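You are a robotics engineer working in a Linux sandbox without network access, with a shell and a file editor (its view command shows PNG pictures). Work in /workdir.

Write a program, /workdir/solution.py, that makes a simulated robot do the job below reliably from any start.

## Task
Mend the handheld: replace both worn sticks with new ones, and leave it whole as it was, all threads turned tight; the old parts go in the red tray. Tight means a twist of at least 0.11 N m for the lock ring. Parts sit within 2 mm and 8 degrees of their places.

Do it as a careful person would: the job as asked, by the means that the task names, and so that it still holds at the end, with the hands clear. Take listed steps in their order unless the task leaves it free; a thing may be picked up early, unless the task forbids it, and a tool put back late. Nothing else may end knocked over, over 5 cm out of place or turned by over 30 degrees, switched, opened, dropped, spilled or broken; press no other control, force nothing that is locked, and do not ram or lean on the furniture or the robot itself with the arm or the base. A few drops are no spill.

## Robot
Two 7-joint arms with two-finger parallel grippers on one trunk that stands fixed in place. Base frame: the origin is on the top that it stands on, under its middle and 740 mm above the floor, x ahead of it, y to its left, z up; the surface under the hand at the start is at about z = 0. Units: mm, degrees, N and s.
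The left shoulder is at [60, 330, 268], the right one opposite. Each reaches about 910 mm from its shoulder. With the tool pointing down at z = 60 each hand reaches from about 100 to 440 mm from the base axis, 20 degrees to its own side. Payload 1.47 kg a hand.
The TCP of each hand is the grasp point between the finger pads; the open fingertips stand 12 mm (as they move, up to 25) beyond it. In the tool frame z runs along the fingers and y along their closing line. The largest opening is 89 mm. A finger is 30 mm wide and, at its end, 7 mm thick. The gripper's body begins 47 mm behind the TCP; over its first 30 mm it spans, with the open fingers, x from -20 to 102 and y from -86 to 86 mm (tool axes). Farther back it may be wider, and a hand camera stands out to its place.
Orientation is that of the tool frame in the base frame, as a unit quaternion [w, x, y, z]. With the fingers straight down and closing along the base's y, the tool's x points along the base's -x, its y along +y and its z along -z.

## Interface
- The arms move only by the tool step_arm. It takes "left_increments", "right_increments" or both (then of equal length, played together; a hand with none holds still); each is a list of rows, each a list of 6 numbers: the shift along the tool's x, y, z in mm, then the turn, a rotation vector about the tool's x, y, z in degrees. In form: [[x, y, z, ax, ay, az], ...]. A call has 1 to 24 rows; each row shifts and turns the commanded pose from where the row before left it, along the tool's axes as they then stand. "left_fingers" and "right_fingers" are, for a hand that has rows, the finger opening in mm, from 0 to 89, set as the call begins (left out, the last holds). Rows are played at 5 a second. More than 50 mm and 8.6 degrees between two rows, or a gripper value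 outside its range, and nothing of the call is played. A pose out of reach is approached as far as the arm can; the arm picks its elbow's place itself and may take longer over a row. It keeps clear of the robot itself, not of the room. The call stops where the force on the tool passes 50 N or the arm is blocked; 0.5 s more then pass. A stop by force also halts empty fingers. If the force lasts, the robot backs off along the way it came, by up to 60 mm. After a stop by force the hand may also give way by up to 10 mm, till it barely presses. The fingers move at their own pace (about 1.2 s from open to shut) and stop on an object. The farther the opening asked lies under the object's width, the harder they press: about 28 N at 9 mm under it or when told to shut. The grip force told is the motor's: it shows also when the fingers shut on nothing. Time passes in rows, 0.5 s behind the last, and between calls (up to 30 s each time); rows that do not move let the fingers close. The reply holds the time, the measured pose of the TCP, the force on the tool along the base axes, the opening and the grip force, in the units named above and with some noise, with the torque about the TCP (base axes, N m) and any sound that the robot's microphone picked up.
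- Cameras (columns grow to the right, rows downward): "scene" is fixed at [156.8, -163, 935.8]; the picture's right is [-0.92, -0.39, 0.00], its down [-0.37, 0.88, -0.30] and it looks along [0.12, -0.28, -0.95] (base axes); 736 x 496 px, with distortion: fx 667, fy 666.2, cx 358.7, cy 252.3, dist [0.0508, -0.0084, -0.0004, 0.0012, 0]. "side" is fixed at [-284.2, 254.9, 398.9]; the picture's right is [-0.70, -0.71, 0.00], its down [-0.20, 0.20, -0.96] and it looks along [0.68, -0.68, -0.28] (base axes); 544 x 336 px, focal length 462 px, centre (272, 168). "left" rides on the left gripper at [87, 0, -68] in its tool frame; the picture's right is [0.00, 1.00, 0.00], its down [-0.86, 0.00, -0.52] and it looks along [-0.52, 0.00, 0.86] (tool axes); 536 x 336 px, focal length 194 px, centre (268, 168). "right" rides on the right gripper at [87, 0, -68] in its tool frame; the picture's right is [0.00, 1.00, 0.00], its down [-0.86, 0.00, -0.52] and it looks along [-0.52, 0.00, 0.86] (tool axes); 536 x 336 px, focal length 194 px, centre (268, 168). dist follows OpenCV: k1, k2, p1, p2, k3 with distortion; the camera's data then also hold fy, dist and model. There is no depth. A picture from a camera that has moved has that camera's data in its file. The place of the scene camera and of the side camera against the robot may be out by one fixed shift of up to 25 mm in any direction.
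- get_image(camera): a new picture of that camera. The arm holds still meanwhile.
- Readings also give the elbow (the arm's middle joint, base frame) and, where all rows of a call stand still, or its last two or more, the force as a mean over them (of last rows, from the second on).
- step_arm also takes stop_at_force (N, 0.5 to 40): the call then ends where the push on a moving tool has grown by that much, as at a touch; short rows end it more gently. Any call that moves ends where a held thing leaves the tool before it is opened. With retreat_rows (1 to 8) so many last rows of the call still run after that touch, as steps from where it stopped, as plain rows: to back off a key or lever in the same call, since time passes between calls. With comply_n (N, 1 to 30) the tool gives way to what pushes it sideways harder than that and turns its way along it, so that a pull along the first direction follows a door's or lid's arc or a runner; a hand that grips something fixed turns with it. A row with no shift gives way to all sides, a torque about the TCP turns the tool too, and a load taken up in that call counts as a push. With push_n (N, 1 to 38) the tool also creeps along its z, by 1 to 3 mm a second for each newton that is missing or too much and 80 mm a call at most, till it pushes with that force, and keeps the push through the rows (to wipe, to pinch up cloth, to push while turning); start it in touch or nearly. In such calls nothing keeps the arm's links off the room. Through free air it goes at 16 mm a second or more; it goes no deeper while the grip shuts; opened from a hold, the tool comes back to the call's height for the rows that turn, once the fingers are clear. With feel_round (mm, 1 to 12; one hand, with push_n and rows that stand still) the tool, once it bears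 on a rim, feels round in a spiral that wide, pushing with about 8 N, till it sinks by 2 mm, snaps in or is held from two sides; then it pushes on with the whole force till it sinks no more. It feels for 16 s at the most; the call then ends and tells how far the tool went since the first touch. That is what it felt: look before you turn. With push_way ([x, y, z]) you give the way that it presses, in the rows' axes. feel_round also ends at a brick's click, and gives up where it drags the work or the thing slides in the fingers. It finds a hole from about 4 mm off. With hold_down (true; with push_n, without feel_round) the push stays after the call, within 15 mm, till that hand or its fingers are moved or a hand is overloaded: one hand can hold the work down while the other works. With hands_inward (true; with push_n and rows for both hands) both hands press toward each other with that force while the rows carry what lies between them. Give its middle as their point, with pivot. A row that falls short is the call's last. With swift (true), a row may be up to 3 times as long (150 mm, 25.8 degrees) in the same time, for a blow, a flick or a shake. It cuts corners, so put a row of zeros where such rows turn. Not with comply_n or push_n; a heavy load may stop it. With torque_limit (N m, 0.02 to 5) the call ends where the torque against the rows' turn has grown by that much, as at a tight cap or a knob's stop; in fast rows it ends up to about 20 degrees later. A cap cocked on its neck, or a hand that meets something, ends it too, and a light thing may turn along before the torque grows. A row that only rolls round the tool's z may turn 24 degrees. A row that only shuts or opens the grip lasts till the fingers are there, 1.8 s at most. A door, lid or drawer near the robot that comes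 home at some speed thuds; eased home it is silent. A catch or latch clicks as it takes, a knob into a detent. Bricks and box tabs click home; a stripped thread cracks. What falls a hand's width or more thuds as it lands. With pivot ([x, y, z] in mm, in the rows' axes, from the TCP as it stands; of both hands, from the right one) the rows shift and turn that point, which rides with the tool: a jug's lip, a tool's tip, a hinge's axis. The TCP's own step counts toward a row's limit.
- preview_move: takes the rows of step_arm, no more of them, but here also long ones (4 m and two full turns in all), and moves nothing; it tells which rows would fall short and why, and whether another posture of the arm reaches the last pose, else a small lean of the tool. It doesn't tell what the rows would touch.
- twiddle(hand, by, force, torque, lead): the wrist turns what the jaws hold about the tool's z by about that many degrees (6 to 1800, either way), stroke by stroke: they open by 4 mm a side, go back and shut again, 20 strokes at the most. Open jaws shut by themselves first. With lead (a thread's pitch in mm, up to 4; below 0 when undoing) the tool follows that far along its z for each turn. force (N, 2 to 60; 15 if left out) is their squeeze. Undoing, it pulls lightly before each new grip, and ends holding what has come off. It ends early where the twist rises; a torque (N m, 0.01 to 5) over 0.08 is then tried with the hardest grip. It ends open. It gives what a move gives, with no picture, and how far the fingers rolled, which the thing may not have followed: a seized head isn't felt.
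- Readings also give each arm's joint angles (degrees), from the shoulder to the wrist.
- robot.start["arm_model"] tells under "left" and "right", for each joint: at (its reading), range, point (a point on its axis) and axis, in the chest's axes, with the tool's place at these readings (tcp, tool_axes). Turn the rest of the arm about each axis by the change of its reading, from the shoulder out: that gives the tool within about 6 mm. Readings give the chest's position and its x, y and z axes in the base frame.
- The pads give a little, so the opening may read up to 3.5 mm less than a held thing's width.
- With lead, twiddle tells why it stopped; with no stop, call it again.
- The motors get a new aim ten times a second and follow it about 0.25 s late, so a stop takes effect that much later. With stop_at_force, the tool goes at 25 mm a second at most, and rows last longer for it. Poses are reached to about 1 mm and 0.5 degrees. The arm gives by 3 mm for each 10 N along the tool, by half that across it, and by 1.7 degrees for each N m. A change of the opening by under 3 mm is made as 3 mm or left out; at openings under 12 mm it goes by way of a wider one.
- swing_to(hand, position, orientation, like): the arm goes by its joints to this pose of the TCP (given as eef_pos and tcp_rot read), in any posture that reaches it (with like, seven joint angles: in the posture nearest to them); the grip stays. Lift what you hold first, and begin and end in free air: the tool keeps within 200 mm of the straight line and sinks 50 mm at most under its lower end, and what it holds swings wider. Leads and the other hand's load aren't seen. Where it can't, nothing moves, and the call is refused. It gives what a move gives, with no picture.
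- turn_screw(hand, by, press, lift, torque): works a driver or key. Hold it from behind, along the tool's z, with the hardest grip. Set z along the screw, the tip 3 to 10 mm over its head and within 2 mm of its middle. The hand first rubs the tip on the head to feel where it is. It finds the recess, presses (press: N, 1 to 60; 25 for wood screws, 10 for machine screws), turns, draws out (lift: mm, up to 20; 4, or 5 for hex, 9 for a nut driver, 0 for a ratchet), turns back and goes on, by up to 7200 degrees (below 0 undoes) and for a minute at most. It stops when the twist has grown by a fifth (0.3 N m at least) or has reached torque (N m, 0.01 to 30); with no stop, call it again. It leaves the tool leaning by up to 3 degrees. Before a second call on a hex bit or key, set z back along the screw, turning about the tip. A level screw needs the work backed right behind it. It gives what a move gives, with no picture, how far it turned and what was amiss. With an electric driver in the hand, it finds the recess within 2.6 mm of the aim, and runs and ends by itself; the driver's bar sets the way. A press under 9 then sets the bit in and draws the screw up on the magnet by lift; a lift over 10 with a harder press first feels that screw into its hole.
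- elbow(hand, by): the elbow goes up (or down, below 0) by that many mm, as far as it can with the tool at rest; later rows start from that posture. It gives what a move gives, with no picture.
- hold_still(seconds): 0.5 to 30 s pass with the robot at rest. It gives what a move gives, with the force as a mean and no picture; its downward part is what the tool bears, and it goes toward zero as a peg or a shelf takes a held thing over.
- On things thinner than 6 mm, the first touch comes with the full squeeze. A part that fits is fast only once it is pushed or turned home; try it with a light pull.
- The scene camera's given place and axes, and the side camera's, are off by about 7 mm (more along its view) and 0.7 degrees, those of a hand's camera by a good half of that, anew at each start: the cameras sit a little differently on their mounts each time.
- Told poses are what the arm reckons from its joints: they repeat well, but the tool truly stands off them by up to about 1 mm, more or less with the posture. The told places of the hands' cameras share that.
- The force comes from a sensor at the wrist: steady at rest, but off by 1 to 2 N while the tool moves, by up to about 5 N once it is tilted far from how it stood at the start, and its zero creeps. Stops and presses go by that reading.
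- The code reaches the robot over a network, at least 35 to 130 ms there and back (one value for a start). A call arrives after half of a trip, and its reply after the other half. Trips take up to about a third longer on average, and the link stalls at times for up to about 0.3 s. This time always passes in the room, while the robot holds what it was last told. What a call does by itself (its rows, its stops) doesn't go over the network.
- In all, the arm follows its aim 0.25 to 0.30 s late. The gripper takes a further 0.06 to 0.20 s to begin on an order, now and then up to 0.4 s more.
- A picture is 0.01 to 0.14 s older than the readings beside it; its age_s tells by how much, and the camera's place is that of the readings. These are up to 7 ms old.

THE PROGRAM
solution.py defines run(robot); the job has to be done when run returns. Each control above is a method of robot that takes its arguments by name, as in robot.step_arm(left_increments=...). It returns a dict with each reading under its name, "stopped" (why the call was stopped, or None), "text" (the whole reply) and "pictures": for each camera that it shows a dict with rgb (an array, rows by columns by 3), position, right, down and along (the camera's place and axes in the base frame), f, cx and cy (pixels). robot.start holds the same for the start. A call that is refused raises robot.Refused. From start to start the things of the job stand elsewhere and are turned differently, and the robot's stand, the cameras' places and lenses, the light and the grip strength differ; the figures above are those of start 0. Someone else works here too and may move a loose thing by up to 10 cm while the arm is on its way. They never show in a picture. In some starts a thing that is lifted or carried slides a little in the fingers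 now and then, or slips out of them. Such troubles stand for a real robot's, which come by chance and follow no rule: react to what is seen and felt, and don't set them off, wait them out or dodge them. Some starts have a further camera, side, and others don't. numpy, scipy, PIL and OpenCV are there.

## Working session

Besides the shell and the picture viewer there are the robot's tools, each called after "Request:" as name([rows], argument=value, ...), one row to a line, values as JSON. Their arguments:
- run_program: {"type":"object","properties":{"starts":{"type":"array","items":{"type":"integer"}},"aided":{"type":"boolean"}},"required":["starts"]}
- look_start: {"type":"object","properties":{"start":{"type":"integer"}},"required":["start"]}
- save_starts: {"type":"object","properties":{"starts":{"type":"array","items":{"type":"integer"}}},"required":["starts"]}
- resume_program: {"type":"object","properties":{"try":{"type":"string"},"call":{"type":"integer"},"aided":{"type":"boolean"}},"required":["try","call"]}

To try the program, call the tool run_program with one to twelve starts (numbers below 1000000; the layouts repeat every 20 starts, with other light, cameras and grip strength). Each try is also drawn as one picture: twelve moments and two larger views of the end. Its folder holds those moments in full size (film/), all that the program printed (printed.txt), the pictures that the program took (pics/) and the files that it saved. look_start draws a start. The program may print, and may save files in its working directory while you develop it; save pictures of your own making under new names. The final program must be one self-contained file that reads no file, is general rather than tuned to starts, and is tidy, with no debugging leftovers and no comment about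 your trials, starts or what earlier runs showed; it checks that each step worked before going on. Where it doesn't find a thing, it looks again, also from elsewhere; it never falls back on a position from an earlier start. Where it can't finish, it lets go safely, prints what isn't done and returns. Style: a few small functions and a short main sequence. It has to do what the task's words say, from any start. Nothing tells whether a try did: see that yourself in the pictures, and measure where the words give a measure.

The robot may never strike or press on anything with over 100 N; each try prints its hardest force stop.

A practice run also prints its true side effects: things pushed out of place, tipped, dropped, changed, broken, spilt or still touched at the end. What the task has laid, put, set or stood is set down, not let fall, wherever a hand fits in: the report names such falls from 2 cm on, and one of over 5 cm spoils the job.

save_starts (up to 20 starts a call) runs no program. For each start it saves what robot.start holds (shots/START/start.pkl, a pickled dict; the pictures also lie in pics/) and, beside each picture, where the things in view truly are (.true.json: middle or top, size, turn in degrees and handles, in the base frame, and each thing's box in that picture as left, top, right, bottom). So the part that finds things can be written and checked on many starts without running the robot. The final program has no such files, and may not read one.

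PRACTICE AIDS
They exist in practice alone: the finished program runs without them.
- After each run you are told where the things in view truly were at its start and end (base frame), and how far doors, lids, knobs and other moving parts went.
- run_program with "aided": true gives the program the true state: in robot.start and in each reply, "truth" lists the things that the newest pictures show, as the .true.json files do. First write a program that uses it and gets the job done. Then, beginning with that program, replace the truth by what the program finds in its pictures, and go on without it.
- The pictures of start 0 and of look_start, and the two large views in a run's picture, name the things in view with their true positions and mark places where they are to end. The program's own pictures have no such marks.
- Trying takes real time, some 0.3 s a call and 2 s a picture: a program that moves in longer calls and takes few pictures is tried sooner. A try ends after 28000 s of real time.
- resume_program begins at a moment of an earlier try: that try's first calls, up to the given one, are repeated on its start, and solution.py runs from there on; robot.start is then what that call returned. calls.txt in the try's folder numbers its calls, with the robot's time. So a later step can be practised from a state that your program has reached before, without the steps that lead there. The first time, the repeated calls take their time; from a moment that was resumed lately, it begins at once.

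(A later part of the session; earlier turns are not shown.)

Request:
run_program(starts=[100,101,102,103,104,105], aided=true)

```text
start 100: the program ran to its end; ended at 454 s after 317 calls; force stops 0; side effects: none; picture: runs/022_start100/film.png
truly, at the start (base frame, mm): new stick middle [344.0, -170.0, 22.0], turned -70.0 degrees; new stick middle [363.0, -220.0, 22.0], turned -70.0 degrees; lock ring middle [242.0, -221.0, 33.0], turned -90.0 degrees; lock ring middle [242.0, -389.0, 33.0], turned -90.0 degrees; worn stick middle [240.0, -221.0, 32.0], turned -90.0 degrees; worn stick middle [240.0, -389.0, 32.0], turned -90.0 degrees; red tray top [378.0, -414.0, 4.0], turned -91.0 degrees; leaflet middle [568.0, -347.0, 133.0], turned -88.0 degrees; drift logger middle [438.0, 52.0, 33.0], turned -90.0 degrees; red tray middle [378.0, -414.0, 9.0], turned -91.0 degrees; blue plug middle [320.0, -54.0, 6.0], turned -180.0 degrees; red plug middle [277.0, -54.0, 6.0], turned -180.0 degrees; yellow plug middle [234.0, -54.0, 6.0], turned -180.0 degrees; green tray middle [355.0, -194.0, 6.0], turned -70.0 degrees; wiring chart middle [586.0, 135.0, 133.0], turned -90.0 degrees; green plug middle [191.0, -54.0, 6.0], turned -180.0 degrees
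truly, at the end (base frame, mm): new stick middle [240.0, -389.0, 32.0], turned -88.0 degrees; new stick middle [241.0, -221.0, 32.0], turned -89.0 degrees; lock ring middle [243.0, -221.0, 33.0], turned -89.0 degrees; lock ring middle [242.0, -389.0, 33.0], turned -86.0 degrees; worn stick middle [376.0, -439.0, 22.0], turned -141.0 degrees; worn stick middle [378.0, -391.0, 22.0], turned -92.0 degrees; red tray top [378.0, -414.0, 4.0], turned -91.0 degrees; handheld middle [230.0, -305.0, 20.0], turned -90.0 degrees; red tray middle [378.0, -414.0, 9.0], turned -91.0 degrees; green tray middle [355.0, -194.0, 6.0], turned -70.0 degrees; leaflet middle [568.0, -347.0, 133.0], turned -88.0 degrees; stick jig middle [438.0, 218.0, 45.0], turned -90.0 degrees; yellow plug middle [234.0, -54.0, 6.0], turned -180.0 degrees; red plug middle [277.0, -54.0, 6.0], turned -180.0 degrees; green plug middle [191.0, -54.0, 6.0], turned -180.0 degrees; blue plug middle [320.0, -54.0, 6.0], turned -180.0 degrees
ew [-1.8  0.1 32. ]y-88t0 lock[ 0.2  0.1 33. ]y-86t0
 451.9 #054 fit_ring  -> None | p=[ 242.5 -389.3   85.3] yaw=-243 w=55.7 fz=-0.2 tq=-0.03 | new [-2.5  0.3 32. ]y-88t0 lock[-0.5  0.3 33. ]y-86t0
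Both sticks are replaced and both lock rings are tight.
 452.7 #054 let_go  -> None | p=[ 242.4 -389.2   85.3] yaw=-243 w=55.7 fz=-0.2 tq=-0.03 | new [-2.4  0.2 32. ]y-88t0 lock[-0.4  0.2 33. ]y-86t0

start 101: the program ran to its end; ended at 486 s after 332 calls; force stops 0; side effects: none; picture: runs/022_start101/film.png
truly, at the start (base frame, mm): new stick middle [347.0, -33.0, 22.0], turned -90.0 degrees; new stick middle [346.0, -87.0, 22.0], turned -90.0 degrees; lock ring middle [242.0, -121.0, 33.0], turned -90.0 degrees; lock ring middle [242.0, -289.0, 33.0], turned -90.0 degrees; worn stick middle [240.0, -121.0, 32.0], turned -90.0 degrees; worn stick middle [240.0, -289.0, 32.0], turned -90.0 degrees; red tray top [388.0, -269.0, 4.0], turned -80.0 degrees; green tray middle [348.0, -60.0, 6.0], turned -90.0 degrees; drift logger middle [438.0, 152.0, 33.0], turned -90.0 degrees; leaflet middle [550.0, -244.0, 133.0], turned -90.0 degrees; blue plug middle [320.0, 46.0, 6.0], turned -180.0 degrees; red tray middle [388.0, -269.0, 9.0], turned -80.0 degrees; handheld middle [230.0, -205.0, 20.0], turned -90.0 degrees; red plug middle [277.0, 46.0, 6.0], turned -180.0 degrees; wiring chart middle [586.0, 235.0, 133.0], turned -90.0 degrees; yellow plug middle [234.0, 46.0, 6.0], turned -180.0 degrees
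truly, at the end (base frame, mm): new stick middle [240.0, -121.0, 32.0], turned -90.0 degrees; new stick middle [240.0, -289.0, 32.0], turned -90.0 degrees; lock ring middle [243.0, -121.0, 33.0], turned 43.0 degrees; lock ring middle [242.0, -289.0, 33.0], turned -86.0 degrees; worn stick middle [391.0, -296.0, 22.0], turned -133.0 degrees; worn stick middle [383.0, -246.0, 22.0], turned -97.0 degrees; red tray top [388.0, -269.0, 4.0], turned -80.0 degrees; handheld middle [230.0, -205.0, 20.0], turned -90.0 degrees; red tray middle [388.0, -269.0, 9.0], turned -80.0 degrees; green tray middle [350.0, -60.0, 6.0], turned -91.0 degrees; leaflet middle [550.0, -244.0, 133.0], turned -90.0 degrees; stick jig middle [438.0, 318.0, 45.0], turned -90.0 degrees; drift logger middle [438.0, 152.0, 33.0], turned -90.0 degrees; yellow plug middle [234.0, 46.0, 6.0], turned -180.0 degrees; wiring chart middle [586.0, 235.0, 133.0], turned -90.0 degrees; red plug middle [277.0, 46.0, 6.0], turned -180.0 degrees
 | new [-1.9 -0.2 32. ]y-90t0 lock[ 0.1 -0.2 33. ]y-86t0
 483.4 #054 fit_ring  -> None | p=[ 241.8 -288.8   84.5] yaw=-212 w=55.7 fz=0.0 tq=0.0 | new [-1.8 -0.2 32. ]y-90t0 lock[ 0.2 -0.2 33. ]y-86t0
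Both sticks are replaced and both lock rings are tight.
 484.3 #054 let_go  -> None | p=[ 241.9 -288.9   84.5] yaw=-212 w=55.7 fz=0.1 tq=-0.01 | new [-1.9 -0.1 32. ]y-90t0 lock[ 0.1 -0.1 33. ]y-86t0

start 102: the program ran to its end; ended at 467 s after 323 calls; force stops 0; side effects: none; picture: runs/022_start102/film.png
truly, at the start (base frame, mm): new stick middle [352.0, -82.0, 22.0], turned -71.0 degrees; new stick middle [369.0, -133.0, 22.0], turned -71.0 degrees; lock ring middle [242.0, -121.0, 33.0], turned -90.0 degrees; lock ring middle [242.0, -289.0, 33.0], turned -90.0 degrees; worn stick middle [240.0, -121.0, 32.0], turned -90.0 degrees; worn stick middle [240.0, -289.0, 32.0], turned -90.0 degrees; red tray top [394.0, -251.0, 4.0], turned 149.0 degrees; green tray middle [362.0, -107.0, 6.0], turned -71.0 degrees; leaflet middle [584.0, -235.0, 133.0], turned -90.0 degrees; drift logger middle [438.0, 152.0, 33.0], turned -90.0 degrees; blue plug middle [320.0, 46.0, 6.0], turned -180.0 degrees; red plug middle [277.0, 46.0, 6.0], turned -180.0 degrees; red tray middle [394.0, -251.0, 9.0], turned 149.0 degrees; yellow plug middle [234.0, 46.0, 6.0], turned -180.0 degrees; wiring chart middle [586.0, 235.0, 133.0], turned -90.0 degrees; handheld middle [230.0, -205.0, 20.0], turned -90.0 degrees
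truly, at the end (base frame, mm): new stick middle [240.0, -289.0, 32.0], turned -90.0 degrees; new stick middle [241.0, -121.0, 32.0], turned -90.0 degrees; lock ring middle [243.0, -121.0, 33.0], turned 0.0 degrees; lock ring middle [242.0, -289.0, 33.0], turned -78.0 degrees; worn stick middle [412.0, -265.0, 22.0], turned -126.0 degrees; worn stick middle [372.0, -241.0, 22.0], turned -95.0 degrees; red tray top [394.0, -251.0, 4.0], turned 149.0 degrees; handheld middle [230.0, -205.0, 20.0], turned -90.0 degrees; red tray middle [394.0, -251.0, 9.0], turned 149.0 degrees; green tray middle [362.0, -107.0, 6.0], turned -71.0 degrees; stick jig middle [438.0, 318.0, 45.0], turned -90.0 degrees; leaflet middle [584.0, -235.0, 133.0], turned -90.0 degrees; drift logger middle [438.0, 152.0, 33.0], turned -90.0 degrees; wiring chart middle [586.0, 235.0, 133.0], turned -90.0 degrees; yellow plug middle [234.0, 46.0, 6.0], turned -180.0 degrees; red plug middle [277.0, 46.0, 6.0], turned -180.0 degrees
0 | new [-1.7  0.3 32. ]y-90t0 lock[ 0.3  0.3 33. ]y-78t0
 465.0 #054 fit_ring  -> None | p=[ 241.2 -289.8   85.1] yaw=-212 w=55.7 fz=0.2 tq=0.0 | new [-1.2  0.8 32. ]y-90t0 lock[ 0.8  0.8 33. ]y-78t0
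Both sticks are replaced and both lock rings are tight.
 465.9 #054 let_go  -> None | p=[ 241.3 -289.6   85.4] yaw=-212 w=56.0 fz=-0.2 tq=0.0 | new [-1.3  0.6 32. ]y-90t0 lock[ 0.7  0.6 33. ]y-78t0

start 103: the program ran to its end; ended at 518 s after 342 calls; force stops 0; side effects: none; picture: runs/022_start103/film.png
truly, at the start (base frame, mm): new stick middle [439.0, -237.0, 22.0], turned -96.0 degrees; new stick middle [434.0, -291.0, 22.0], turned -96.0 degrees; lock ring middle [292.0, -221.0, 33.0], turned -90.0 degrees; lock ring middle [292.0, -389.0, 33.0], turned -90.0 degrees; worn stick middle [290.0, -221.0, 32.0], turned -90.0 degrees; worn stick middle [290.0, -389.0, 32.0], turned -90.0 degrees; red tray top [418.0, -424.0, 4.0], turned 87.0 degrees; drift logger middle [488.0, 52.0, 33.0], turned -90.0 degrees; wiring chart middle [636.0, 135.0, 133.0], turned -90.0 degrees; blue plug middle [370.0, -54.0, 6.0], turned -180.0 degrees; red tray middle [418.0, -424.0, 9.0], turned 87.0 degrees; red plug middle [327.0, -54.0, 6.0], turned -180.0 degrees; handheld middle [280.0, -305.0, 20.0], turned -90.0 degrees; stick jig middle [488.0, 218.0, 45.0], turned -90.0 degrees; yellow plug middle [284.0, -54.0, 6.0], turned -180.0 degrees; leaflet middle [619.0, -331.0, 133.0], turned -89.0 degrees
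truly, at the end (base frame, mm): new stick middle [291.0, -221.0, 32.0], turned -90.0 degrees; new stick middle [290.0, -389.0, 32.0], turned -90.0 degrees; lock ring middle [293.0, -221.0, 33.0], turned -5.0 degrees; lock ring middle [291.0, -389.0, 33.0], turned -76.0 degrees; worn stick middle [414.0, -450.0, 22.0], turned -135.0 degrees; worn stick middle [418.0, -400.0, 22.0], turned -95.0 degrees; red tray top [418.0, -424.0, 4.0], turned 87.0 degrees; handheld middle [280.0, -305.0, 20.0], turned -90.0 degrees; red tray middle [418.0, -424.0, 9.0], turned 87.0 degrees; green tray middle [438.0, -264.0, 6.0], turned -96.0 degrees; leaflet middle [619.0, -331.0, 133.0], turned -89.0 degrees; stick jig middle [488.0, 218.0, 45.0], turned -90.0 degrees; yellow plug middle [284.0, -54.0, 6.0], turned -180.0 degrees; red plug middle [327.0, -54.0, 6.0], turned -180.0 degrees; green plug middle [241.0, -54.0, 6.0], turned -180.0 degrees; blue plug middle [370.0, -54.0, 6.0], turned -180.0 degrees
| new [-0.8 -0.6 32. ]y-90t0 lock[ 0.2 -0.6 33. ]y-76t0
 515.9 #060 fit_ring  -> None | p=[ 291.1 -388.4   85.2] yaw=-239 w=55.6 fz=-0.4 tq=0.01 | new [-1.1 -0.6 32. ]y-90t0 lock[-0.1 -0.6 33. ]y-76t0
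Both sticks are replaced and both lock rings are tight.
 517.0 #060 let_go  -> None | p=[ 291.2 -388.4   85.3] yaw=-239 w=55.6 fz=-0.4 tq=0.0 | new [-1.2 -0.6 32. ]y-90t0 lock[-0.2 -0.6 33. ]y-76t0

start 104: the program ran to its end; ended at 485 s after 335 calls; force stops 0; side effects: none; picture: runs/022_start104/film.png
truly, at the start (base frame, mm): new stick middle [369.0, -115.0, 22.0], turned -68.0 degrees; new stick middle [389.0, -165.0, 22.0], turned -68.0 degrees; lock ring middle [242.0, -121.0, 33.0], turned -90.0 degrees; lock ring middle [242.0, -289.0, 33.0], turned -90.0 degrees; worn stick middle [240.0, -121.0, 32.0], turned -90.0 degrees; worn stick middle [240.0, -289.0, 32.0], turned -90.0 degrees; red tray top [365.0, -293.0, 4.0], turned 26.0 degrees; drift logger middle [438.0, 152.0, 33.0], turned -90.0 degrees; blue plug middle [320.0, 46.0, 6.0], turned -180.0 degrees; green tray middle [381.0, -140.0, 6.0], turned -68.0 degrees; wiring chart middle [586.0, 235.0, 133.0], turned -90.0 degrees; red tray middle [365.0, -293.0, 9.0], turned 26.0 degrees; leaflet middle [564.0, -250.0, 133.0], turned -90.0 degrees; red plug middle [277.0, 46.0, 6.0], turned -180.0 degrees; yellow plug middle [234.0, 46.0, 6.0], turned -180.0 degrees; handheld middle [230.0, -205.0, 20.0], turned -90.0 degrees
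truly, at the end (base frame, mm): new stick middle [240.0, -121.0, 32.0], turned -89.0 degrees; new stick middle [240.0, -289.0, 32.0], turned -92.0 degrees; lock ring middle [243.0, -121.0, 33.0], turned -94.0 degrees; lock ring middle [241.0, -289.0, 33.0], turned -110.0 degrees; worn stick middle [339.0, -305.0, 22.0], turned -137.0 degrees; worn stick middle [385.0, -284.0, 22.0], turned -101.0 degrees; red tray top [365.0, -293.0, 4.0], turned 26.0 degrees; handheld middle [230.0, -205.0, 20.0], turned -90.0 degrees; red tray middle [365.0, -293.0, 9.0], turned 26.0 degrees; green tray middle [381.0, -140.0, 6.0], turned -68.0 degrees; leaflet middle [564.0, -250.0, 133.0], turned -90.0 degrees; stick jig middle [438.0, 318.0, 45.0], turned -90.0 degrees; drift logger middle [438.0, 152.0, 33.0], turned -90.0 degrees; yellow plug middle [234.0, 46.0, 6.0], turned -180.0 degrees; wiring chart middle [586.0, 235.0, 133.0], turned -90.0 degrees; red plug middle [277.0, 46.0, 6.0], turned -180.0 degrees
ew [-1.6  0.  32. ]y-92t0 lock[-0.6  0.  33. ]y-110t0
 482.9 #060 fit_ring  -> None | p=[ 241.5 -288.9   84.9] yaw=-212 w=55.6 fz=-0.2 tq=0.0 | new [-1.5 -0.1 32. ]y-92t0 lock[-0.5 -0.1 33. ]y-110t0
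Both sticks are replaced and both lock rings are tight.
 483.8 #060 let_go  -> None | p=[ 241.7 -289.1   84.9] yaw=-212 w=55.6 fz=-0.3 tq=0.01 | new [-1.7  0.1 32. ]y-92t0 lock[-0.7  0.1 33. ]y-110t0

start 105: the program ran to its end; ended at 494 s after 333 calls; force stops 0; side effects: none; picture: runs/022_start105/film.png
truly, at the start (base frame, mm): new stick middle [393.0, -100.0, 22.0], turned -81.0 degrees; new stick middle [401.0, -153.0, 22.0], turned -81.0 degrees; lock ring middle [292.0, -171.0, 33.0], turned -90.0 degrees; lock ring middle [292.0, -339.0, 33.0], turned -90.0 degrees; worn stick middle [290.0, -171.0, 32.0], turned -90.0 degrees; worn stick middle [290.0, -339.0, 32.0], turned -90.0 degrees; red tray top [416.0, -356.0, 4.0], turned -92.0 degrees; green tray middle [399.0, -126.0, 6.0], turned -81.0 degrees; blue plug middle [370.0, -4.0, 6.0], turned -180.0 degrees; drift logger middle [488.0, 102.0, 33.0], turned -90.0 degrees; red plug middle [327.0, -4.0, 6.0], turned -180.0 degrees; handheld middle [280.0, -255.0, 20.0], turned -90.0 degrees; yellow plug middle [284.0, -4.0, 6.0], turned -180.0 degrees; leaflet middle [587.0, -290.0, 133.0], turned -95.0 degrees; red tray middle [416.0, -356.0, 9.0], turned -92.0 degrees; green plug middle [241.0, -4.0, 6.0], turned -180.0 degrees
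truly, at the end (base frame, mm): new stick middle [290.0, -171.0, 32.0], turned -90.0 degrees; new stick middle [289.0, -339.0, 32.0], turned -89.0 degrees; lock ring middle [293.0, -171.0, 33.0], turned -88.0 degrees; lock ring middle [291.0, -339.0, 33.0], turned 40.0 degrees; worn stick middle [414.0, -382.0, 22.0], turned -133.0 degrees; worn stick middle [415.0, -333.0, 22.0], turned -97.0 degrees; red tray top [416.0, -356.0, 4.0], turned -92.0 degrees; handheld middle [280.0, -255.0, 20.0], turned -90.0 degrees; red tray middle [416.0, -356.0, 9.0], turned -92.0 degrees; green tray middle [402.0, -127.0, 6.0], turned -83.0 degrees; leaflet middle [587.0, -290.0, 133.0], turned -95.0 degrees; stick jig middle [488.0, 268.0, 45.0], turned -90.0 degrees; yellow plug middle [284.0, -4.0, 6.0], turned -180.0 degrees; red plug middle [327.0, -4.0, 6.0], turned -180.0 degrees; green plug middle [241.0, -4.0, 6.0], turned -180.0 degrees; blue plug middle [370.0, -4.0, 6.0], turned -180.0 degrees
0.0 | new [-1.9 -0.2 32. ]y-89t0 lock[ 0.1 -0.2 33. ]y40t0
 491.5 #054 fit_ring  -> None | p=[ 290.9 -338.7   85.3] yaw=-227 w=56.2 fz=-0.2 tq=0.0 | new [-1.9 -0.3 32. ]y-89t0 lock[ 0.1 -0.3 33. ]y40t0
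Both sticks are replaced and both lock rings are tight.
 492.4 #054 let_go  -> None | p=[ 290.8 -338.7   85.3] yaw=-227 w=56.2 fz=-0.1 tq=0.0 | new [-1.8 -0.3 32. ]y-89t0 lock[ 0.2 -0.3 33. ]y40t0
```

```bash
cd /workdir; cut -c1-200 runs/022_start105/printed.txt | sed -e 's/ fz=[-0-9.]*//' -e 's/  */ /g' | head -100; grep -E "RAISED|!!|CRASH" runs/022*/printed.txt | cut -c1-250
```

```text
 15.3 #000 unfold -> None | p=[ 290.6 -278.1 200.9] yaw=-1 w=56.2 tq=-0.01 | 
 28.2 #006 survey -> ([array([ 291.7, -171.2]), array([ 291.9, -339.7])], np.float64(0.0669832500957881), array([-0.9, 1.9, -1.3, 0. , 0.2, -0. ])) | p=[ 291.9 -170.8 84.5] yaw=-101 w=56.2
 32.2 #008 .locate lock -> [ 291.4 -171.1 38. ] | p=[ 292.6 -171.2 84.8] yaw=-191 w=56.2 tq=0.0 | lock[ 0.6 0.1 33. ]y-90t0 worn[-1.4 0.1 32. ]y-90t0
 36.2 #008 ..touch -> 54.0 | p=[ 292.9 -171. 54. ] yaw=-191 w=56.2 tq=0.0 | lock[-0.9 0. 33. ]y-90t0 worn[-2.9 0. 32. ]y-90t0
 74.3 #008 ..comes_free -> True | p=[ 292.5 -171. 62.4] yaw=-101 w=42.5 tq=0.0 | lock[ 0.5 1. 40. ]y-87t0 worn[-1.5 1. 32. ]y-90t0
 75.7 #008 .unscrew -> None | p=[ 292.5 -170.6 87.6] yaw=-101 w=42.5 tq=0.0 | lock[ 0.5 0.6 65. ]y-87t0 worn[-1.5 0.6 32. ]y-90t0
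 76.8 #009 .parking_spot -> [269.6 -81.5] | p=[ 323. -131.4 87.4] yaw=-96 w=42.5 tq=0.0 | lock[ 0. 0.4 65. ]y-82t0
 82.5 #009 ..touch -> 28.2 | p=[271.3 -81.5 28.2] yaw=-130 w=42.5 tq=0.01 | lock[0.7 0.5 6. ]y-116t0
 84.5 #009 .set_down -> None | p=[270.8 -80.8 86. ] yaw=-130 w=55.4 tq=-0.01 | lock[ 1.2 -0.2 6. ]y-116t0
 89.8 #011 .locate lock -> [270.9 -81.3 9.5] | p=[272.2 -80.5 84.9] yaw=-85 w=55.4 tq=0.0 | lock[1.1 0.3 6. ]y-116t0
 89.8 #011 take_off_ring -> [270.9 -81.3 9.5] | p=[272.2 -80.5 84.9] yaw=-85 w=55.4 tq=0.0 | lock[-0.2 -0.5 6. ]y-116t0
 95.5 #013 .locate lock -> [ 292.3 -338.3 38.1] | p=[ 292.2 -338.4 85. ] yaw=-227 w=55.4 tq=-0.01 | lock[ 0.7 0.3 33. ]y-90t0 worn[-1.3 0.3 32. ]y-90t0
 99.5 #013 ..touch -> 54.4 | p=[ 292.9 -338. 54.4] yaw=-227 w=55.4 tq=0.01 | lock[ 0.1 0. 33. ]y-90t0 worn[-1.9 0. 32. ]y-90t0
 138.7 #013 ..comes_free -> False | p=[ 292.1 -338.5 58.8] yaw=-137 w=42.5 tq=0.02 | lock[ 0.9 0.5 36. ]y-92t0 worn[-1.1 0.5 32. ]y-90t0
 146.9 #013 ..comes_free -> True | p=[ 292.3 -338.3 62.9] yaw=-137 w=42.5 tq=0.0 | lock[ 0.7 0.3 39. ]y-2t0 worn[-1.3 0.3 32. ]y-90t0
 148.3 #013 .unscrew -> None | p=[ 292.6 -337.5 88.1] yaw=-137 w=42.5 tq=-0.01 | lock[ 0.4 0.5 64. ]y-2t0 worn[-1.6 -0.5 32. ]y-90t0
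 150.3 #014 .parking_spot -> [325.6 -67.5] | p=[ 321.3 -130.4 87.4] yaw=-96 w=42.5 tq=0.0 | lock[-0.3 0.4 64. ]y40t1
 155.6 #014 ..touch -> 33.3 | p=[325.7 -66.8 33.3] yaw=-135 w=42.5 tq=0.01 | lock[0.3 0.8 9. ]y0t0
 157.9 #014 .set_down -> None | p=[325.8 -67. 85.4] yaw=-135 w=55.4 tq=-0.01 | lock[0.2 1. 6. ]y-1t0
 162.8 #016 .locate lock -> [325.2 -66.7 9.5] | p=[326.6 -66.6 85.5] yaw=-90 w=55.4 tq=0.01 | lock[0.8 0.7 6. ]y-1t0
 162.8 #016 take_off_ring -> [325.2 -66.7 9.5] | p=[326.6 -66.6 85.5] yaw=-90 w=55.4 tq=0.01 | lock[-0.6 0.6 6. ]y-1t0
 166.7 #017 .find_tray -> Tray(middle=array([ 414.8, -355.5]), angle=88.45184326171875, whole=True) | p=[ 362.7 -235.4 201. ] yaw=-175 w=55.4 tq=0.0 | 
 171.7 #019 .locate sock -> [ 290.6 -170.6 31.4] | p=[ 291.3 -170.5 85.8] yaw=-101 w=35.6 tq=0.0 | worn[-1.6 0.6 32. ]y-89t0
 175.9 #019 ..touch -> 66.1 | p=[ 290.4 -169.5 66.1] yaw=-110 w=35.6 tq=0.02 | worn[-1.4 -0.5 32. ]y-89t0
 178.8 #019 .pick stic -> None | p=[ 290.3 -169.6 101. ] yaw=-110 w=18.0 tq=0.0 | worn[-1.3 -0.4 67. ]y-89t0
 180.8 #020 .place_in_tray -> [ 414. -382.] | p=[ 375.4 -356.1 100.9] yaw=-154 w=18.0 tq=0.0 | worn[-1.4 0.1 67. ]y-133t0
 185.5 #020 ..touch -> 56.0 | p=[ 415. -382.1 56. ] yaw=-154 w=18.0 tq=0.01 | worn[-1. 0.1 22. ]y-133t0
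 187.6 #020 .set_down -> None | p=[ 414.7 -381.9 85.6] yaw=-154 w=35.6 tq=0.0 | worn[-0.7 -0.1 22. ]y-133t0
 187.6 #021 bin_worn_stick -> None | p=[ 414.7 -381.9 85.6] yaw=-154 w=35.6 tq=0.0 | worn[-0.7 -0.1 22. ]y-133t0
 190.6 #022 .find_tray -> Tray(middle=array([ 414.8, -355.6]), angle=88.31531524658203, whole=True) | p=[ 361.8 -234.8 199.4] yaw=-175 w=55.1 tq=0.0 | 
 195.6 #024 .locate sock -> [ 292.1 -338.4 31.7] | p=[ 291.8 -338.4 83.9] yaw=-227 w=35.3 tq=0.01 | worn[-1.1 0.4 32. ]y-90t0
 201.6 #024 ..touch -> 64.2 | p=[ 291.4 -337.2 64.2] yaw=-147 w=35.3 tq=0.01 | worn[-0.4 -0.8 32. ]y-90t0
 204.5 #024 .pick stic -> None | p=[ 291.2 -336.9 99.6] yaw=-147 w=17.6 tq=0.0 | worn[-1.2 -1.1 68. ]y-90t0
 205.8 #025 .place_in_tray -> [ 415.6 -332.3] | p=[ 375. -355.9 98.5] yaw=-154 w=17.6 tq=0.0 | worn[-1. -1.1 67. ]y-97t0
 210.5 #025 ..touch -> 54.1 | p=[ 415.8 -332.2 54.1] yaw=-154 w=17.6 tq=0.01 | worn[-0.8 -0.8 22. ]y-97t0
 212.8 #025 .set_down -> None | p=[ 415.1 -332.4 84.5] yaw=-154 w=36.4 tq=0.01 | worn[-0.1 -0.6 22. ]y-97t0
 212.8 #026 bin_worn_stick -> None | p=[ 415.1 -332.4 84.5] yaw=-154 w=36.4 tq=0.01 | worn[-0.1 -0.6 22. ]y-97t0
 218.0 #028 .locate sock -> [ 290.6 -170.9 31.4] | p=[ 290.6 -171.5 85.7] yaw=-100 w=36.4 tq=0.0 | 
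 227.1 #032 ..locate stic -> [396.3 -99.7 39.6] | p=[395.3 -99.7 85.4] yaw=-101 w=36.4 tq=0.0 | new [-0.3 -0.3 22. ]y-82t0
 227.1 #032 .find_new_stick -> (array([396.3, -99.7, 39.6]), np.float64(7.853313446044922)) | p=[395.3 -99.7 85.4] yaw=-101 w=36.4 tq=0.0 | new [ 0.7 -0.3 22. ]y-82t0
 231.0 #032 ..touch -> 54.3 | p=[394.7 -99.2 54.3] yaw=-103 w=36.4 tq=0.01 | new [ 1.3 -0.8 22. ]y-82t0
 234.1 #032 .pick stic -> None | p=[ 394.7 -100.4 100.4] yaw=-103 w=18.0 tq=0.0 | new [ 0.3 -0.6 69. ]y-82t3
 239.9 #032 .touch -> 64.4 | p=[ 289.1 -170.7 64.4] yaw=-110 w=18.0 tq=0.01 | new [-0.1 -0.3 33. ]y-90t2
 246.3 #034 .locate stic -> [ 290. -170.9 49.2] | p=[ 290.4 -169. 85.7] yaw=-190 w=35.3 tq=0.01 | new [-1. -0.1 32. ]y-90t0
 246.3 #034 fit_new_stick -> None | p=[ 290.4 -169. 85.7] yaw=-190 w=35.3 tq=0.01 | new [-1.4 -2. 32. ]y-90t0
 251.2 #036 .locate sock -> [ 291.9 -339.1 31.8] | p=[ 292.7 -338.6 85.3] yaw=-137 w=35.3 tq=0.0 | 
 259.1 #040 ..locate stic -> [ 403.6 -153.3 39.6] | p=[ 404.6 -152.9 85. ] yaw=-108 w=35.3 tq=0.01 | new [-0.6 -0.7 22. ]y-82t0
 259.1 #040 .find_new_stick -> (array([ 403.6, -153.3, 39.6]), np.float64(7.72182559967041)) | p=[ 404.6 -152.9 85. ] yaw=-108 w=35.3 tq=0.01 | new [-1.6 -1.1 22. ]y-82t0
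 263.9 #040 ..touch -> 53.8 | p=[ 403.8 -152.7 53.8] yaw=-140 w=35.3 tq=0.01 | new [-0.8 -1.3 22. ]y-82t0
 266.9 #040 .pick stic -> None | p=[ 403.6 -152.3 100.1] yaw=-140 w=17.6 tq=0.0 | new [-0.6 -0.7 69. ]y-82t0
 272.7 #040 .touch -> 68.5 | p=[ 291.5 -337.2 68.5] yaw=-147 w=17.6 tq=0.02 | new [-0.5 -0.8 37. ]y-90t1
 278.9 #042 .locate stic -> [ 291. -338.3 49.9] | p=[ 291.1 -337.8 85.5] yaw=-227 w=36.4 tq=0.01 | new [-0. -0.7 32. ]y-89t0
 278.9 #042 fit_new_stick -> None | p=[ 291.1 -337.8 85.5] yaw=-227 w=36.4 tq=0.01 | new [-0.1 -1.2 32. ]y-89t0
 283.9 #044 .locate sock -> [ 290.7 -171.5 31.3] | p=[ 291.4 -171.2 84.8] yaw=-100 w=36.4 tq=0.01 | new [-1.7 0.5 32. ]y-90t0
 288.6 #046 ..locate lock -> [271. -81.1 9.9] | p=[271.3 -81.7 85.1] yaw=-175 w=56.5 tq=0.01 | lock[1. 0.1 6. ]y-116t0
 288.6 #046 .take_off_ring -> [271. -81.1 9.9] | p=[271.3 -81.7 85.1] yaw=-175 w=56.5 tq=0.01 | lock[0.7 0.7 6. ]y-116t0
 293.7 #046 ..touch -> 26.9 | p=[271.1 -80.4 26.9] yaw=-130 w=56.5 tq=0.0 | lock[ 0.9 -0.6 6. ]y-116t0
 296.8 #046 .pick lock -> None | p=[271.1 -80.9 86.1] yaw=-130 w=42.5 tq=0.0 | lock[-0.1 0.9 65. ]y-116t0
 301.9 #046 .touch -> 57.2 | p=[ 290.8 -170.8 57.2] yaw=-100 w=42.5 tq=0.0 | new [-1.8 -0.2 32. ]y-90t0 lock[ 0.2 -0.2 36. ]y-86t0
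 369.2 #046 .screw_on -> 723.5982125671733 | p=[ 291.3 -171.3 56. ] yaw=-104 w=42.5 tq=0.38 | new [-1.3 0.3 32. ]y-90t0 lock[ 0.7 0.3 33. ]y-87t0
 375.2 #048 .locate lock -> [ 290.8 -171.6 37.3] | p=[ 290.5 -171.6 85.5] yaw=-191 w=55.4 tq=0.0 | new [-1.8 0.6 32. ]y-90t0 lock[ 1.2 0.6 33. ]y-87t0
 375.2 #048 fit_ring -> None | p=[ 290.5 -171.6 85.5] yaw=-191 w=55.4 tq=0.0 | new [-1.5 0.6 32. ]y-90t0 lock[ 1.5 0.6 33. ]y-87t0
 380.2 #050 .locate sock -> [ 290.9 -339.4 31.6] | p=[ 291.5 -340.2 84.4] yaw=-137 w=35.6 tq=0.0 | new [-0.9 -0.6 32. ]y-89t0
 386.1 #052 ..locate lock -> [325.2 -66.7 9.8] | p=[325.1 -66.5 85.6] yaw=-90 w=55.4 tq=0.0 | lock[0.8 0.7 6. ]y-1t0
 386.1 #052 .take_off_ring -> [325.2 -66.7 9.8] | p=[325.1 -66.5 85.6] yaw=-90 w=55.4 tq=0.0 | lock[0.9 0.5 6. ]y-1t0
 391.2 #052 ..touch -> 32.8 | p=[324.6 -67. 32.8] yaw=-135 w=55.4 tq=0.0 | lock[1.4 1. 6. ]y-1t0
 397.2 #052 ..touch -> 33.1 | p=[325.6 -66.9 33.1] yaw=-90 w=55.4 tq=0.0 | lock[0.4 0.9 6. ]y-1t0
 404.7 #052 ..touch -> 27.2 | p=[325.3 -66.1 27.2] yaw=-180 w=55.4 tq=0.0 | lock[0.7 0.1 6. ]y-1t0
 407.9 #052 .pick lock -> None | p=[324.9 -66.4 85.8] yaw=-180 w=43.9 tq=-0.02 | lock[ 0.1 0.4 64. ]y-1t0
 412.9 #052 .touch -> 72.4 | p=[ 292.7 -339.5 72.4] yaw=-137 w=43.9 tq=0.0 | new [-2.7 -0.5 32. ]y-89t0 lock[ 0.3 0.5 51. ]y42t0
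 416.3 #052 .touch -> 57.4 | p=[ 292.1 -338.6 57.4] yaw=-137 w=43.9 tq=0.01 | new [-2.1 -0.4 32. ]y-89t0 lock[ 0.9 -0.4 36. ]y41t0
 484.9 #052 .screw_on -> 720.6202380807789 | p=[ 290.6 -338.8 55.7] yaw=-168 w=43.9 tq=0.38 | new [-1.6 -0.2 32. ]y-89t0 lock[ 0.4 -0.2 33. ]y40t0
 491.5 #054 .locate lock -> [ 290.9 -338.8 37.5] | p=[ 290.9 -338.7 85.3] yaw=-227 w=56.2 tq=0.0 | new [-1.9 -0.2 32. ]y-89t0 lock[ 0.1 -0.2 33. ]y40t0
 491.5 #054 fit_ring -> None | p=[ 290.9 -338.7 85.3] yaw=-227 w=56.2 tq=0.0 | new [-1.9 -0.3 32. ]y-89t0 lock[ 0.1 -0.3 33. ]y40t0
Both sticks are replaced and both lock rings are tight.
 492.4 #054 let_go -> None | p=[ 290.8 -338.7 85.3] yaw=-227 w=56.2 tq=0.0 | new [-1.8 -0.3 32. ]y-89t0 lock[ 0.2 -0.3 33. ]y40t0
 
runs/022_start103/printed.txt: 407.4 #052 .pick RAISED Setback('the lock ring is not in the fingers') | p=[ 331.1 -117.6   27.1] yaw=-142 w=29.7 fz=0.0 tq=0.01 | 
runs/022_start103/printed.txt: 407.4 #052 fit_ring RAISED Setback('the lock ring is not in the fingers') | p=[ 331.1 -117.6   27.1] yaw=-142 w=29.7 fz=0.0 tq=0.01 | 
runs/022_start104/printed.txt: 377.4 #052 .pick RAISED Setback('the lock ring is not in the fingers') | p=[282.3 -17.1  26.5] yaw=-125 w=30.0 fz=-0.1 tq=0.0 | 
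runs/022_start104/printed.txt: 377.4 #052 fit_ring RAISED Setback('the lock ring is not in the fingers') | p=[282.3 -17.1  26.5] yaw=-125 w=30.0 fz=-0.1 tq=0.0 | 
```

```bash
cd /workdir; for d in runs/022*; do echo == $d; sed -n '/bin_worn_stick  ->/,$p' $d/printed.txt | grep -E "touch|wiggle|screw_on|locate stic.*5[0-9]\.|parking" | sed -E -e 's/ \|.*yaw/ yaw/' -e 's/ w=.* tq/ tq/' -e 's/  */ /g' -e 's/#[0-9]+ //' | grep -vE "\.\.touch -> (5[3-7]|2[5-9]|3[01])\." | cut -c1-140; done; grep -h parking_spot runs/022*/printed.txt | cut -c1-60
```

```text
== runs/022_start100
 185.5 ..touch -> 64.8 yaw=-163 tq=-0.01 | worn[-0.8 -0.2 32. ]y-90t0
 221.9 .touch -> 63.5 yaw=-114 tq=-0.02 | new [-0.9 -1.5 32. ]y-90t1
 254.2 .touch -> 68.2 yaw=-163 tq=-0.02 | new [-1.3 -1. 37. ]y-90t0
 260.2 .locate stic -> [ 241.2 -388.3 50.2] yaw=-243 tq=-0.03 | new [-1.2 -0.7 32. ]y-88t0
 282.7 .touch -> 57.0 yaw=-104 tq=-0.02 | new [-1.8 -0.1 32. ]y-89t0 lock[ 0.2 -0.1 36. ]y-89t0
 348.3 .screw_on -> 721.3037164420384 yaw=-136 tq=0.27 | new [-1.6 -0.4 32. ]y-90t0 lock[ 0.4 0.6 33. ]y-90t0
 379.1 .touch -> 57.1 yaw=-153 tq=-0.02 | new [-0.6 1.1 32. ]y-88t0 lock[ 1.4 1.1 36. ]y-86t0
 445.7 .screw_on -> 729.1222267168064 yaw=-162 tq=0.24 | new [-1.4 0.4 32. ]y-88t0 lock[ 0.6 0.4 33. ]y-86t0
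== runs/022_start101
 195.6 ..touch -> 64.9 yaw=-132 tq=0.0 | worn[-1.9 -1. 32. ]y-90t0
 221.0 ..locate stic -> [350.5 -31.3 40.9] yaw=-89 tq=-0.01 | new [-1.5 -1.7 22. ]y-91t0
 233.4 .touch -> 64.4 yaw=-96 tq=0.0 | new [-1.4 -1.9 32. ]y-90t0
 266.0 .touch -> 67.5 yaw=-132 tq=0.0 | new [-1.6 -1.5 37. ]y-91t1
 272.0 .locate stic -> [ 242.3 -287.7 50.2] yaw=-212 tq=0.0 | new [-1.3 -1.3 32. ]y-91t0
 286.8 ..touch -> 33.3 yaw=-118 tq=0.0 | lock[-0.1 -1. 6. ]y-34t0
 292.6 ..touch -> 33.4 yaw=-73 tq=0.01 | lock[ 0. -1. 6.]y-34t0
 309.0 .touch -> 57.9 yaw=-86 tq=-0.01 | new [-2.4 -1.2 32. ]y-90t0 lock[-0.4 -1.2 36. ]y45t0
 376.2 .screw_on -> 729.5524101107264 yaw=-96 tq=0.52 | new [-2.4 -1.4 32. ]y-90t0 lock[-0.4 -1.4 33. ]y43t0
 408.7 .touch -> 56.5 yaw=-122 tq=-0.02 | new [-1.5 0.2 32. ]y-90t0 lock[ 0.5 0.2 36. ]y-84t0
 477.4 .screw_on -> 729.6947490005058 yaw=-132 tq=0.26 | new [-1.8 0.3 32. ]y-90t0 lock[ 0.2 0.3 33. ]y-86t0
== runs/022_start102
 194.3 ..touch -> 64.5 yaw=-132 tq=-0.01 | worn[-0.9 -1.6 32. ]y-90t0
 232.4 .touch -> 64.6 yaw=-96 tq=0.0 | new [-0.5 -1.5 32. ]y-90t0
 238.6 .locate stic -> [ 241. -120.2 50.2] yaw=-176 tq=0.0 | new [-1. -0.8 32. ]y-90t0
 252.0 ..locate stic -> [352.3 -80.7 40.5] yaw=-94 tq=0.0 | new [-0.3 -1.3 22. ]y-71t0
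 264.8 .touch -> 69.2 yaw=-132 tq=0.0 | new [-1.3 -2. 37. ]y-90t0
 270.8 .locate stic -> [ 241.5 -287.6 50.3] yaw=-212 tq=0.0 | new [-1.5 -1.4 32. ]y-90t0
 293.7 .touch -> 56.4 yaw=-86 tq=0.02 | new [-2.2 -0.7 32. ]y-90t0 lock[ 0.8 -0.7 36. ]y0t0
 354.2 .screw_on -> 712.4152924364136 yaw=-109 tq=0.52 | new [-1.4 0.1 32. ]y-90t0 lock[ 0.6 0.1 33. ]y-1t0
 384.5 .touch -> 72.7 yaw=-122 tq=0.01 | new [-3.3 0.1 32. ]y-90t0 lock[ 0.7 0.1 51. ]y-77t0
 387.9 .touch -> 57.7 yaw=-122 tq=0.0 | new [-1.3 0.1 32. ]y-90t0 lock[ 0.7 0.1 36. ]y-77t0
 458.3 .screw_on -> 724.0583247668947 yaw=-156 tq=0.52 | new [-0.9 0.3 32. ]y-90t0 lock[ 0.1 0.3 33. ]y-78t0
== runs/022_start103
 209.6 ..touch -> 64.8 yaw=-159 tq=0.0 | worn[-0.2 -2.3 32. ]y-90t0
 249.0 .touch -> 64.1 yaw=-120 tq=0.0 | new [ 0.3 -0.9 33. ]y-91t2
 282.7 .touch -> 64.7 yaw=-159 tq=0.0 | new [-0.2 -1.2 32. ]y-90t1
 313.1 .touch -> 57.2 yaw=-110 tq=-0.02 | new [-1.4 1.2 32. ]y-89t0 lock[ 1.6 1.2 36. ]y-4t0
 380.4 .screw_on -> 722.5459304022639 yaw=-142 tq=0.4 | new [-1.8 -0.5 32. ]y-90t0 lock[ 1.2 -0.5 33. ]y-5t0
 442.3 .touch -> 57.0 yaw=-149 tq=0.0 | new [-1.5 -1.2 32. ]y-90t0 lock[ 0.5 -1.2 36. ]y-76t0
 509.6 .screw_on -> 724.5363790904648 yaw=-154 tq=0.38 | new [-1.5 -1. 32. ]y-90t0 lock[-0.5 -1. 33. ]y-77t0
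== runs/022_start104
 189.6 ..touch -> 65.8 yaw=-133 tq=0.0 | worn[-1.5 -0.9 32. ]y-90t0
 228.0 .touch -> 68.2 yaw=-96 tq=0.0 | new [-2. -2. 37.]y-90t1
 260.1 .touch -> 67.8 yaw=-133 tq=0.0 | new [-1.6 0.2 37. ]y-90t0
 266.2 .locate stic -> [ 241.4 -288.5 50.2] yaw=-212 tq=0.0 | new [-1.4 -0.5 32. ]y-91t0
 289.2 .touch -> 56.4 yaw=-86 tq=0.0 | new [-2.2 0.5 32. ]y-88t0 lock[-0.2 0.5 36. ]y-94t0
 353.6 .screw_on -> 716.8751036856729 yaw=-113 tq=0.61 | new [-2.4 -1.2 32. ]y-88t0 lock[-0.4 -0.2 33. ]y-95t0
 410.9 .touch -> 57.0 yaw=-122 tq=0.0 | new [-1.7 0.9 32. ]y-92t0 lock[-0.7 -0.1 36. ]y-94t0
 476.9 .screw_on -> 733.0913691277033 yaw=-135 tq=0.46 | new [-1.9 0.2 32. ]y-92t0 lock[-0.9 0.2 33. ]y-110t0
== runs/022_start105
 201.6 ..touch -> 64.2 yaw=-147 tq=0.01 | worn[-0.4 -0.8 32. ]y-90t0
 239.9 .touch -> 64.4 yaw=-110 tq=0.01 | new [-0.1 -0.3 33. ]y-90t2
 259.1 ..locate stic -> [ 403.6 -153.3 39.6] yaw=-108 tq=0.01 | new [-0.6 -0.7 22. ]y-82t0
 272.7 .touch -> 68.5 yaw=-147 tq=0.02 | new [-0.5 -0.8 37. ]y-90t1
 301.9 .touch -> 57.2 yaw=-100 tq=0.0 | new [-1.8 -0.2 32. ]y-90t0 lock[ 0.2 -0.2 36. ]y-86t0
 369.2 .screw_on -> 723.5982125671733 yaw=-104 tq=0.38 | new [-1.3 0.3 32. ]y-90t0 lock[ 0.7 0.3 33. ]y-87t0
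 391.2 ..touch -> 32.8 yaw=-135 tq=0.0 | lock[1.4 1. 6. ]y-1t0
 397.2 ..touch -> 33.1 yaw=-90 tq=0.0 | lock[0.4 0.9 6. ]y-1t0
 412.9 .touch -> 72.4 yaw=-137 tq=0.0 | new [-2.7 -0.5 32. ]y-89t0 lock[ 0.3 0.5 51. ]y42t0
 416.3 .touch -> 57.4 yaw=-137 tq=0.01 | new [-2.1 -0.4 32. ]y-89t0 lock[ 0.9 -0.4 36. ]y41t0
 484.9 .screw_on -> 720.6202380807789 yaw=-168 tq=0.38 | new [-1.6 -0.2 32. ]y-89t0 lock[ 0.4 -0.2 33. ]y40t0
  73.0 #009 .parking_spot  -> [ 220.2 -130.8] | p=[ 272.5 -1
 135.9 #014 .parking_spot  -> [ 282.2 -116.8] | p=[ 272.  -1
  83.9 #009 .parking_spot  -> [220.1 -30.4] | p=[273.2 -80.6
 147.2 #014 .parking_spot  -> [278.1 -30.4] | p=[272.6 -79. 
  84.7 #009 .parking_spot  -> [219.4 -31. ] | p=[270.3 -81.1
 146.5 #014 .parking_spot  -> [281.4 -17. ] | p=[271.5 -80.7
  89.3 #009 .parking_spot  -> [ 269.2 -130.4] | p=[ 319.9 -1
 155.0 #014 .parking_spot  -> [ 331.2 -118.4] | p=[ 321.1 -1
  74.5 #009 .parking_spot  -> [220.  -31.1] | p=[271.8 -81.7
 140.0 #014 .parking_spot  -> [282.  -17.1] | p=[272.7 -81.7
  76.8 #009 .parking_spot  -> [269.6 -81.5] | p=[ 323.  -131
 150.3 #014 .parking_spot  -> [325.6 -67.5] | p=[ 321.3 -130
```

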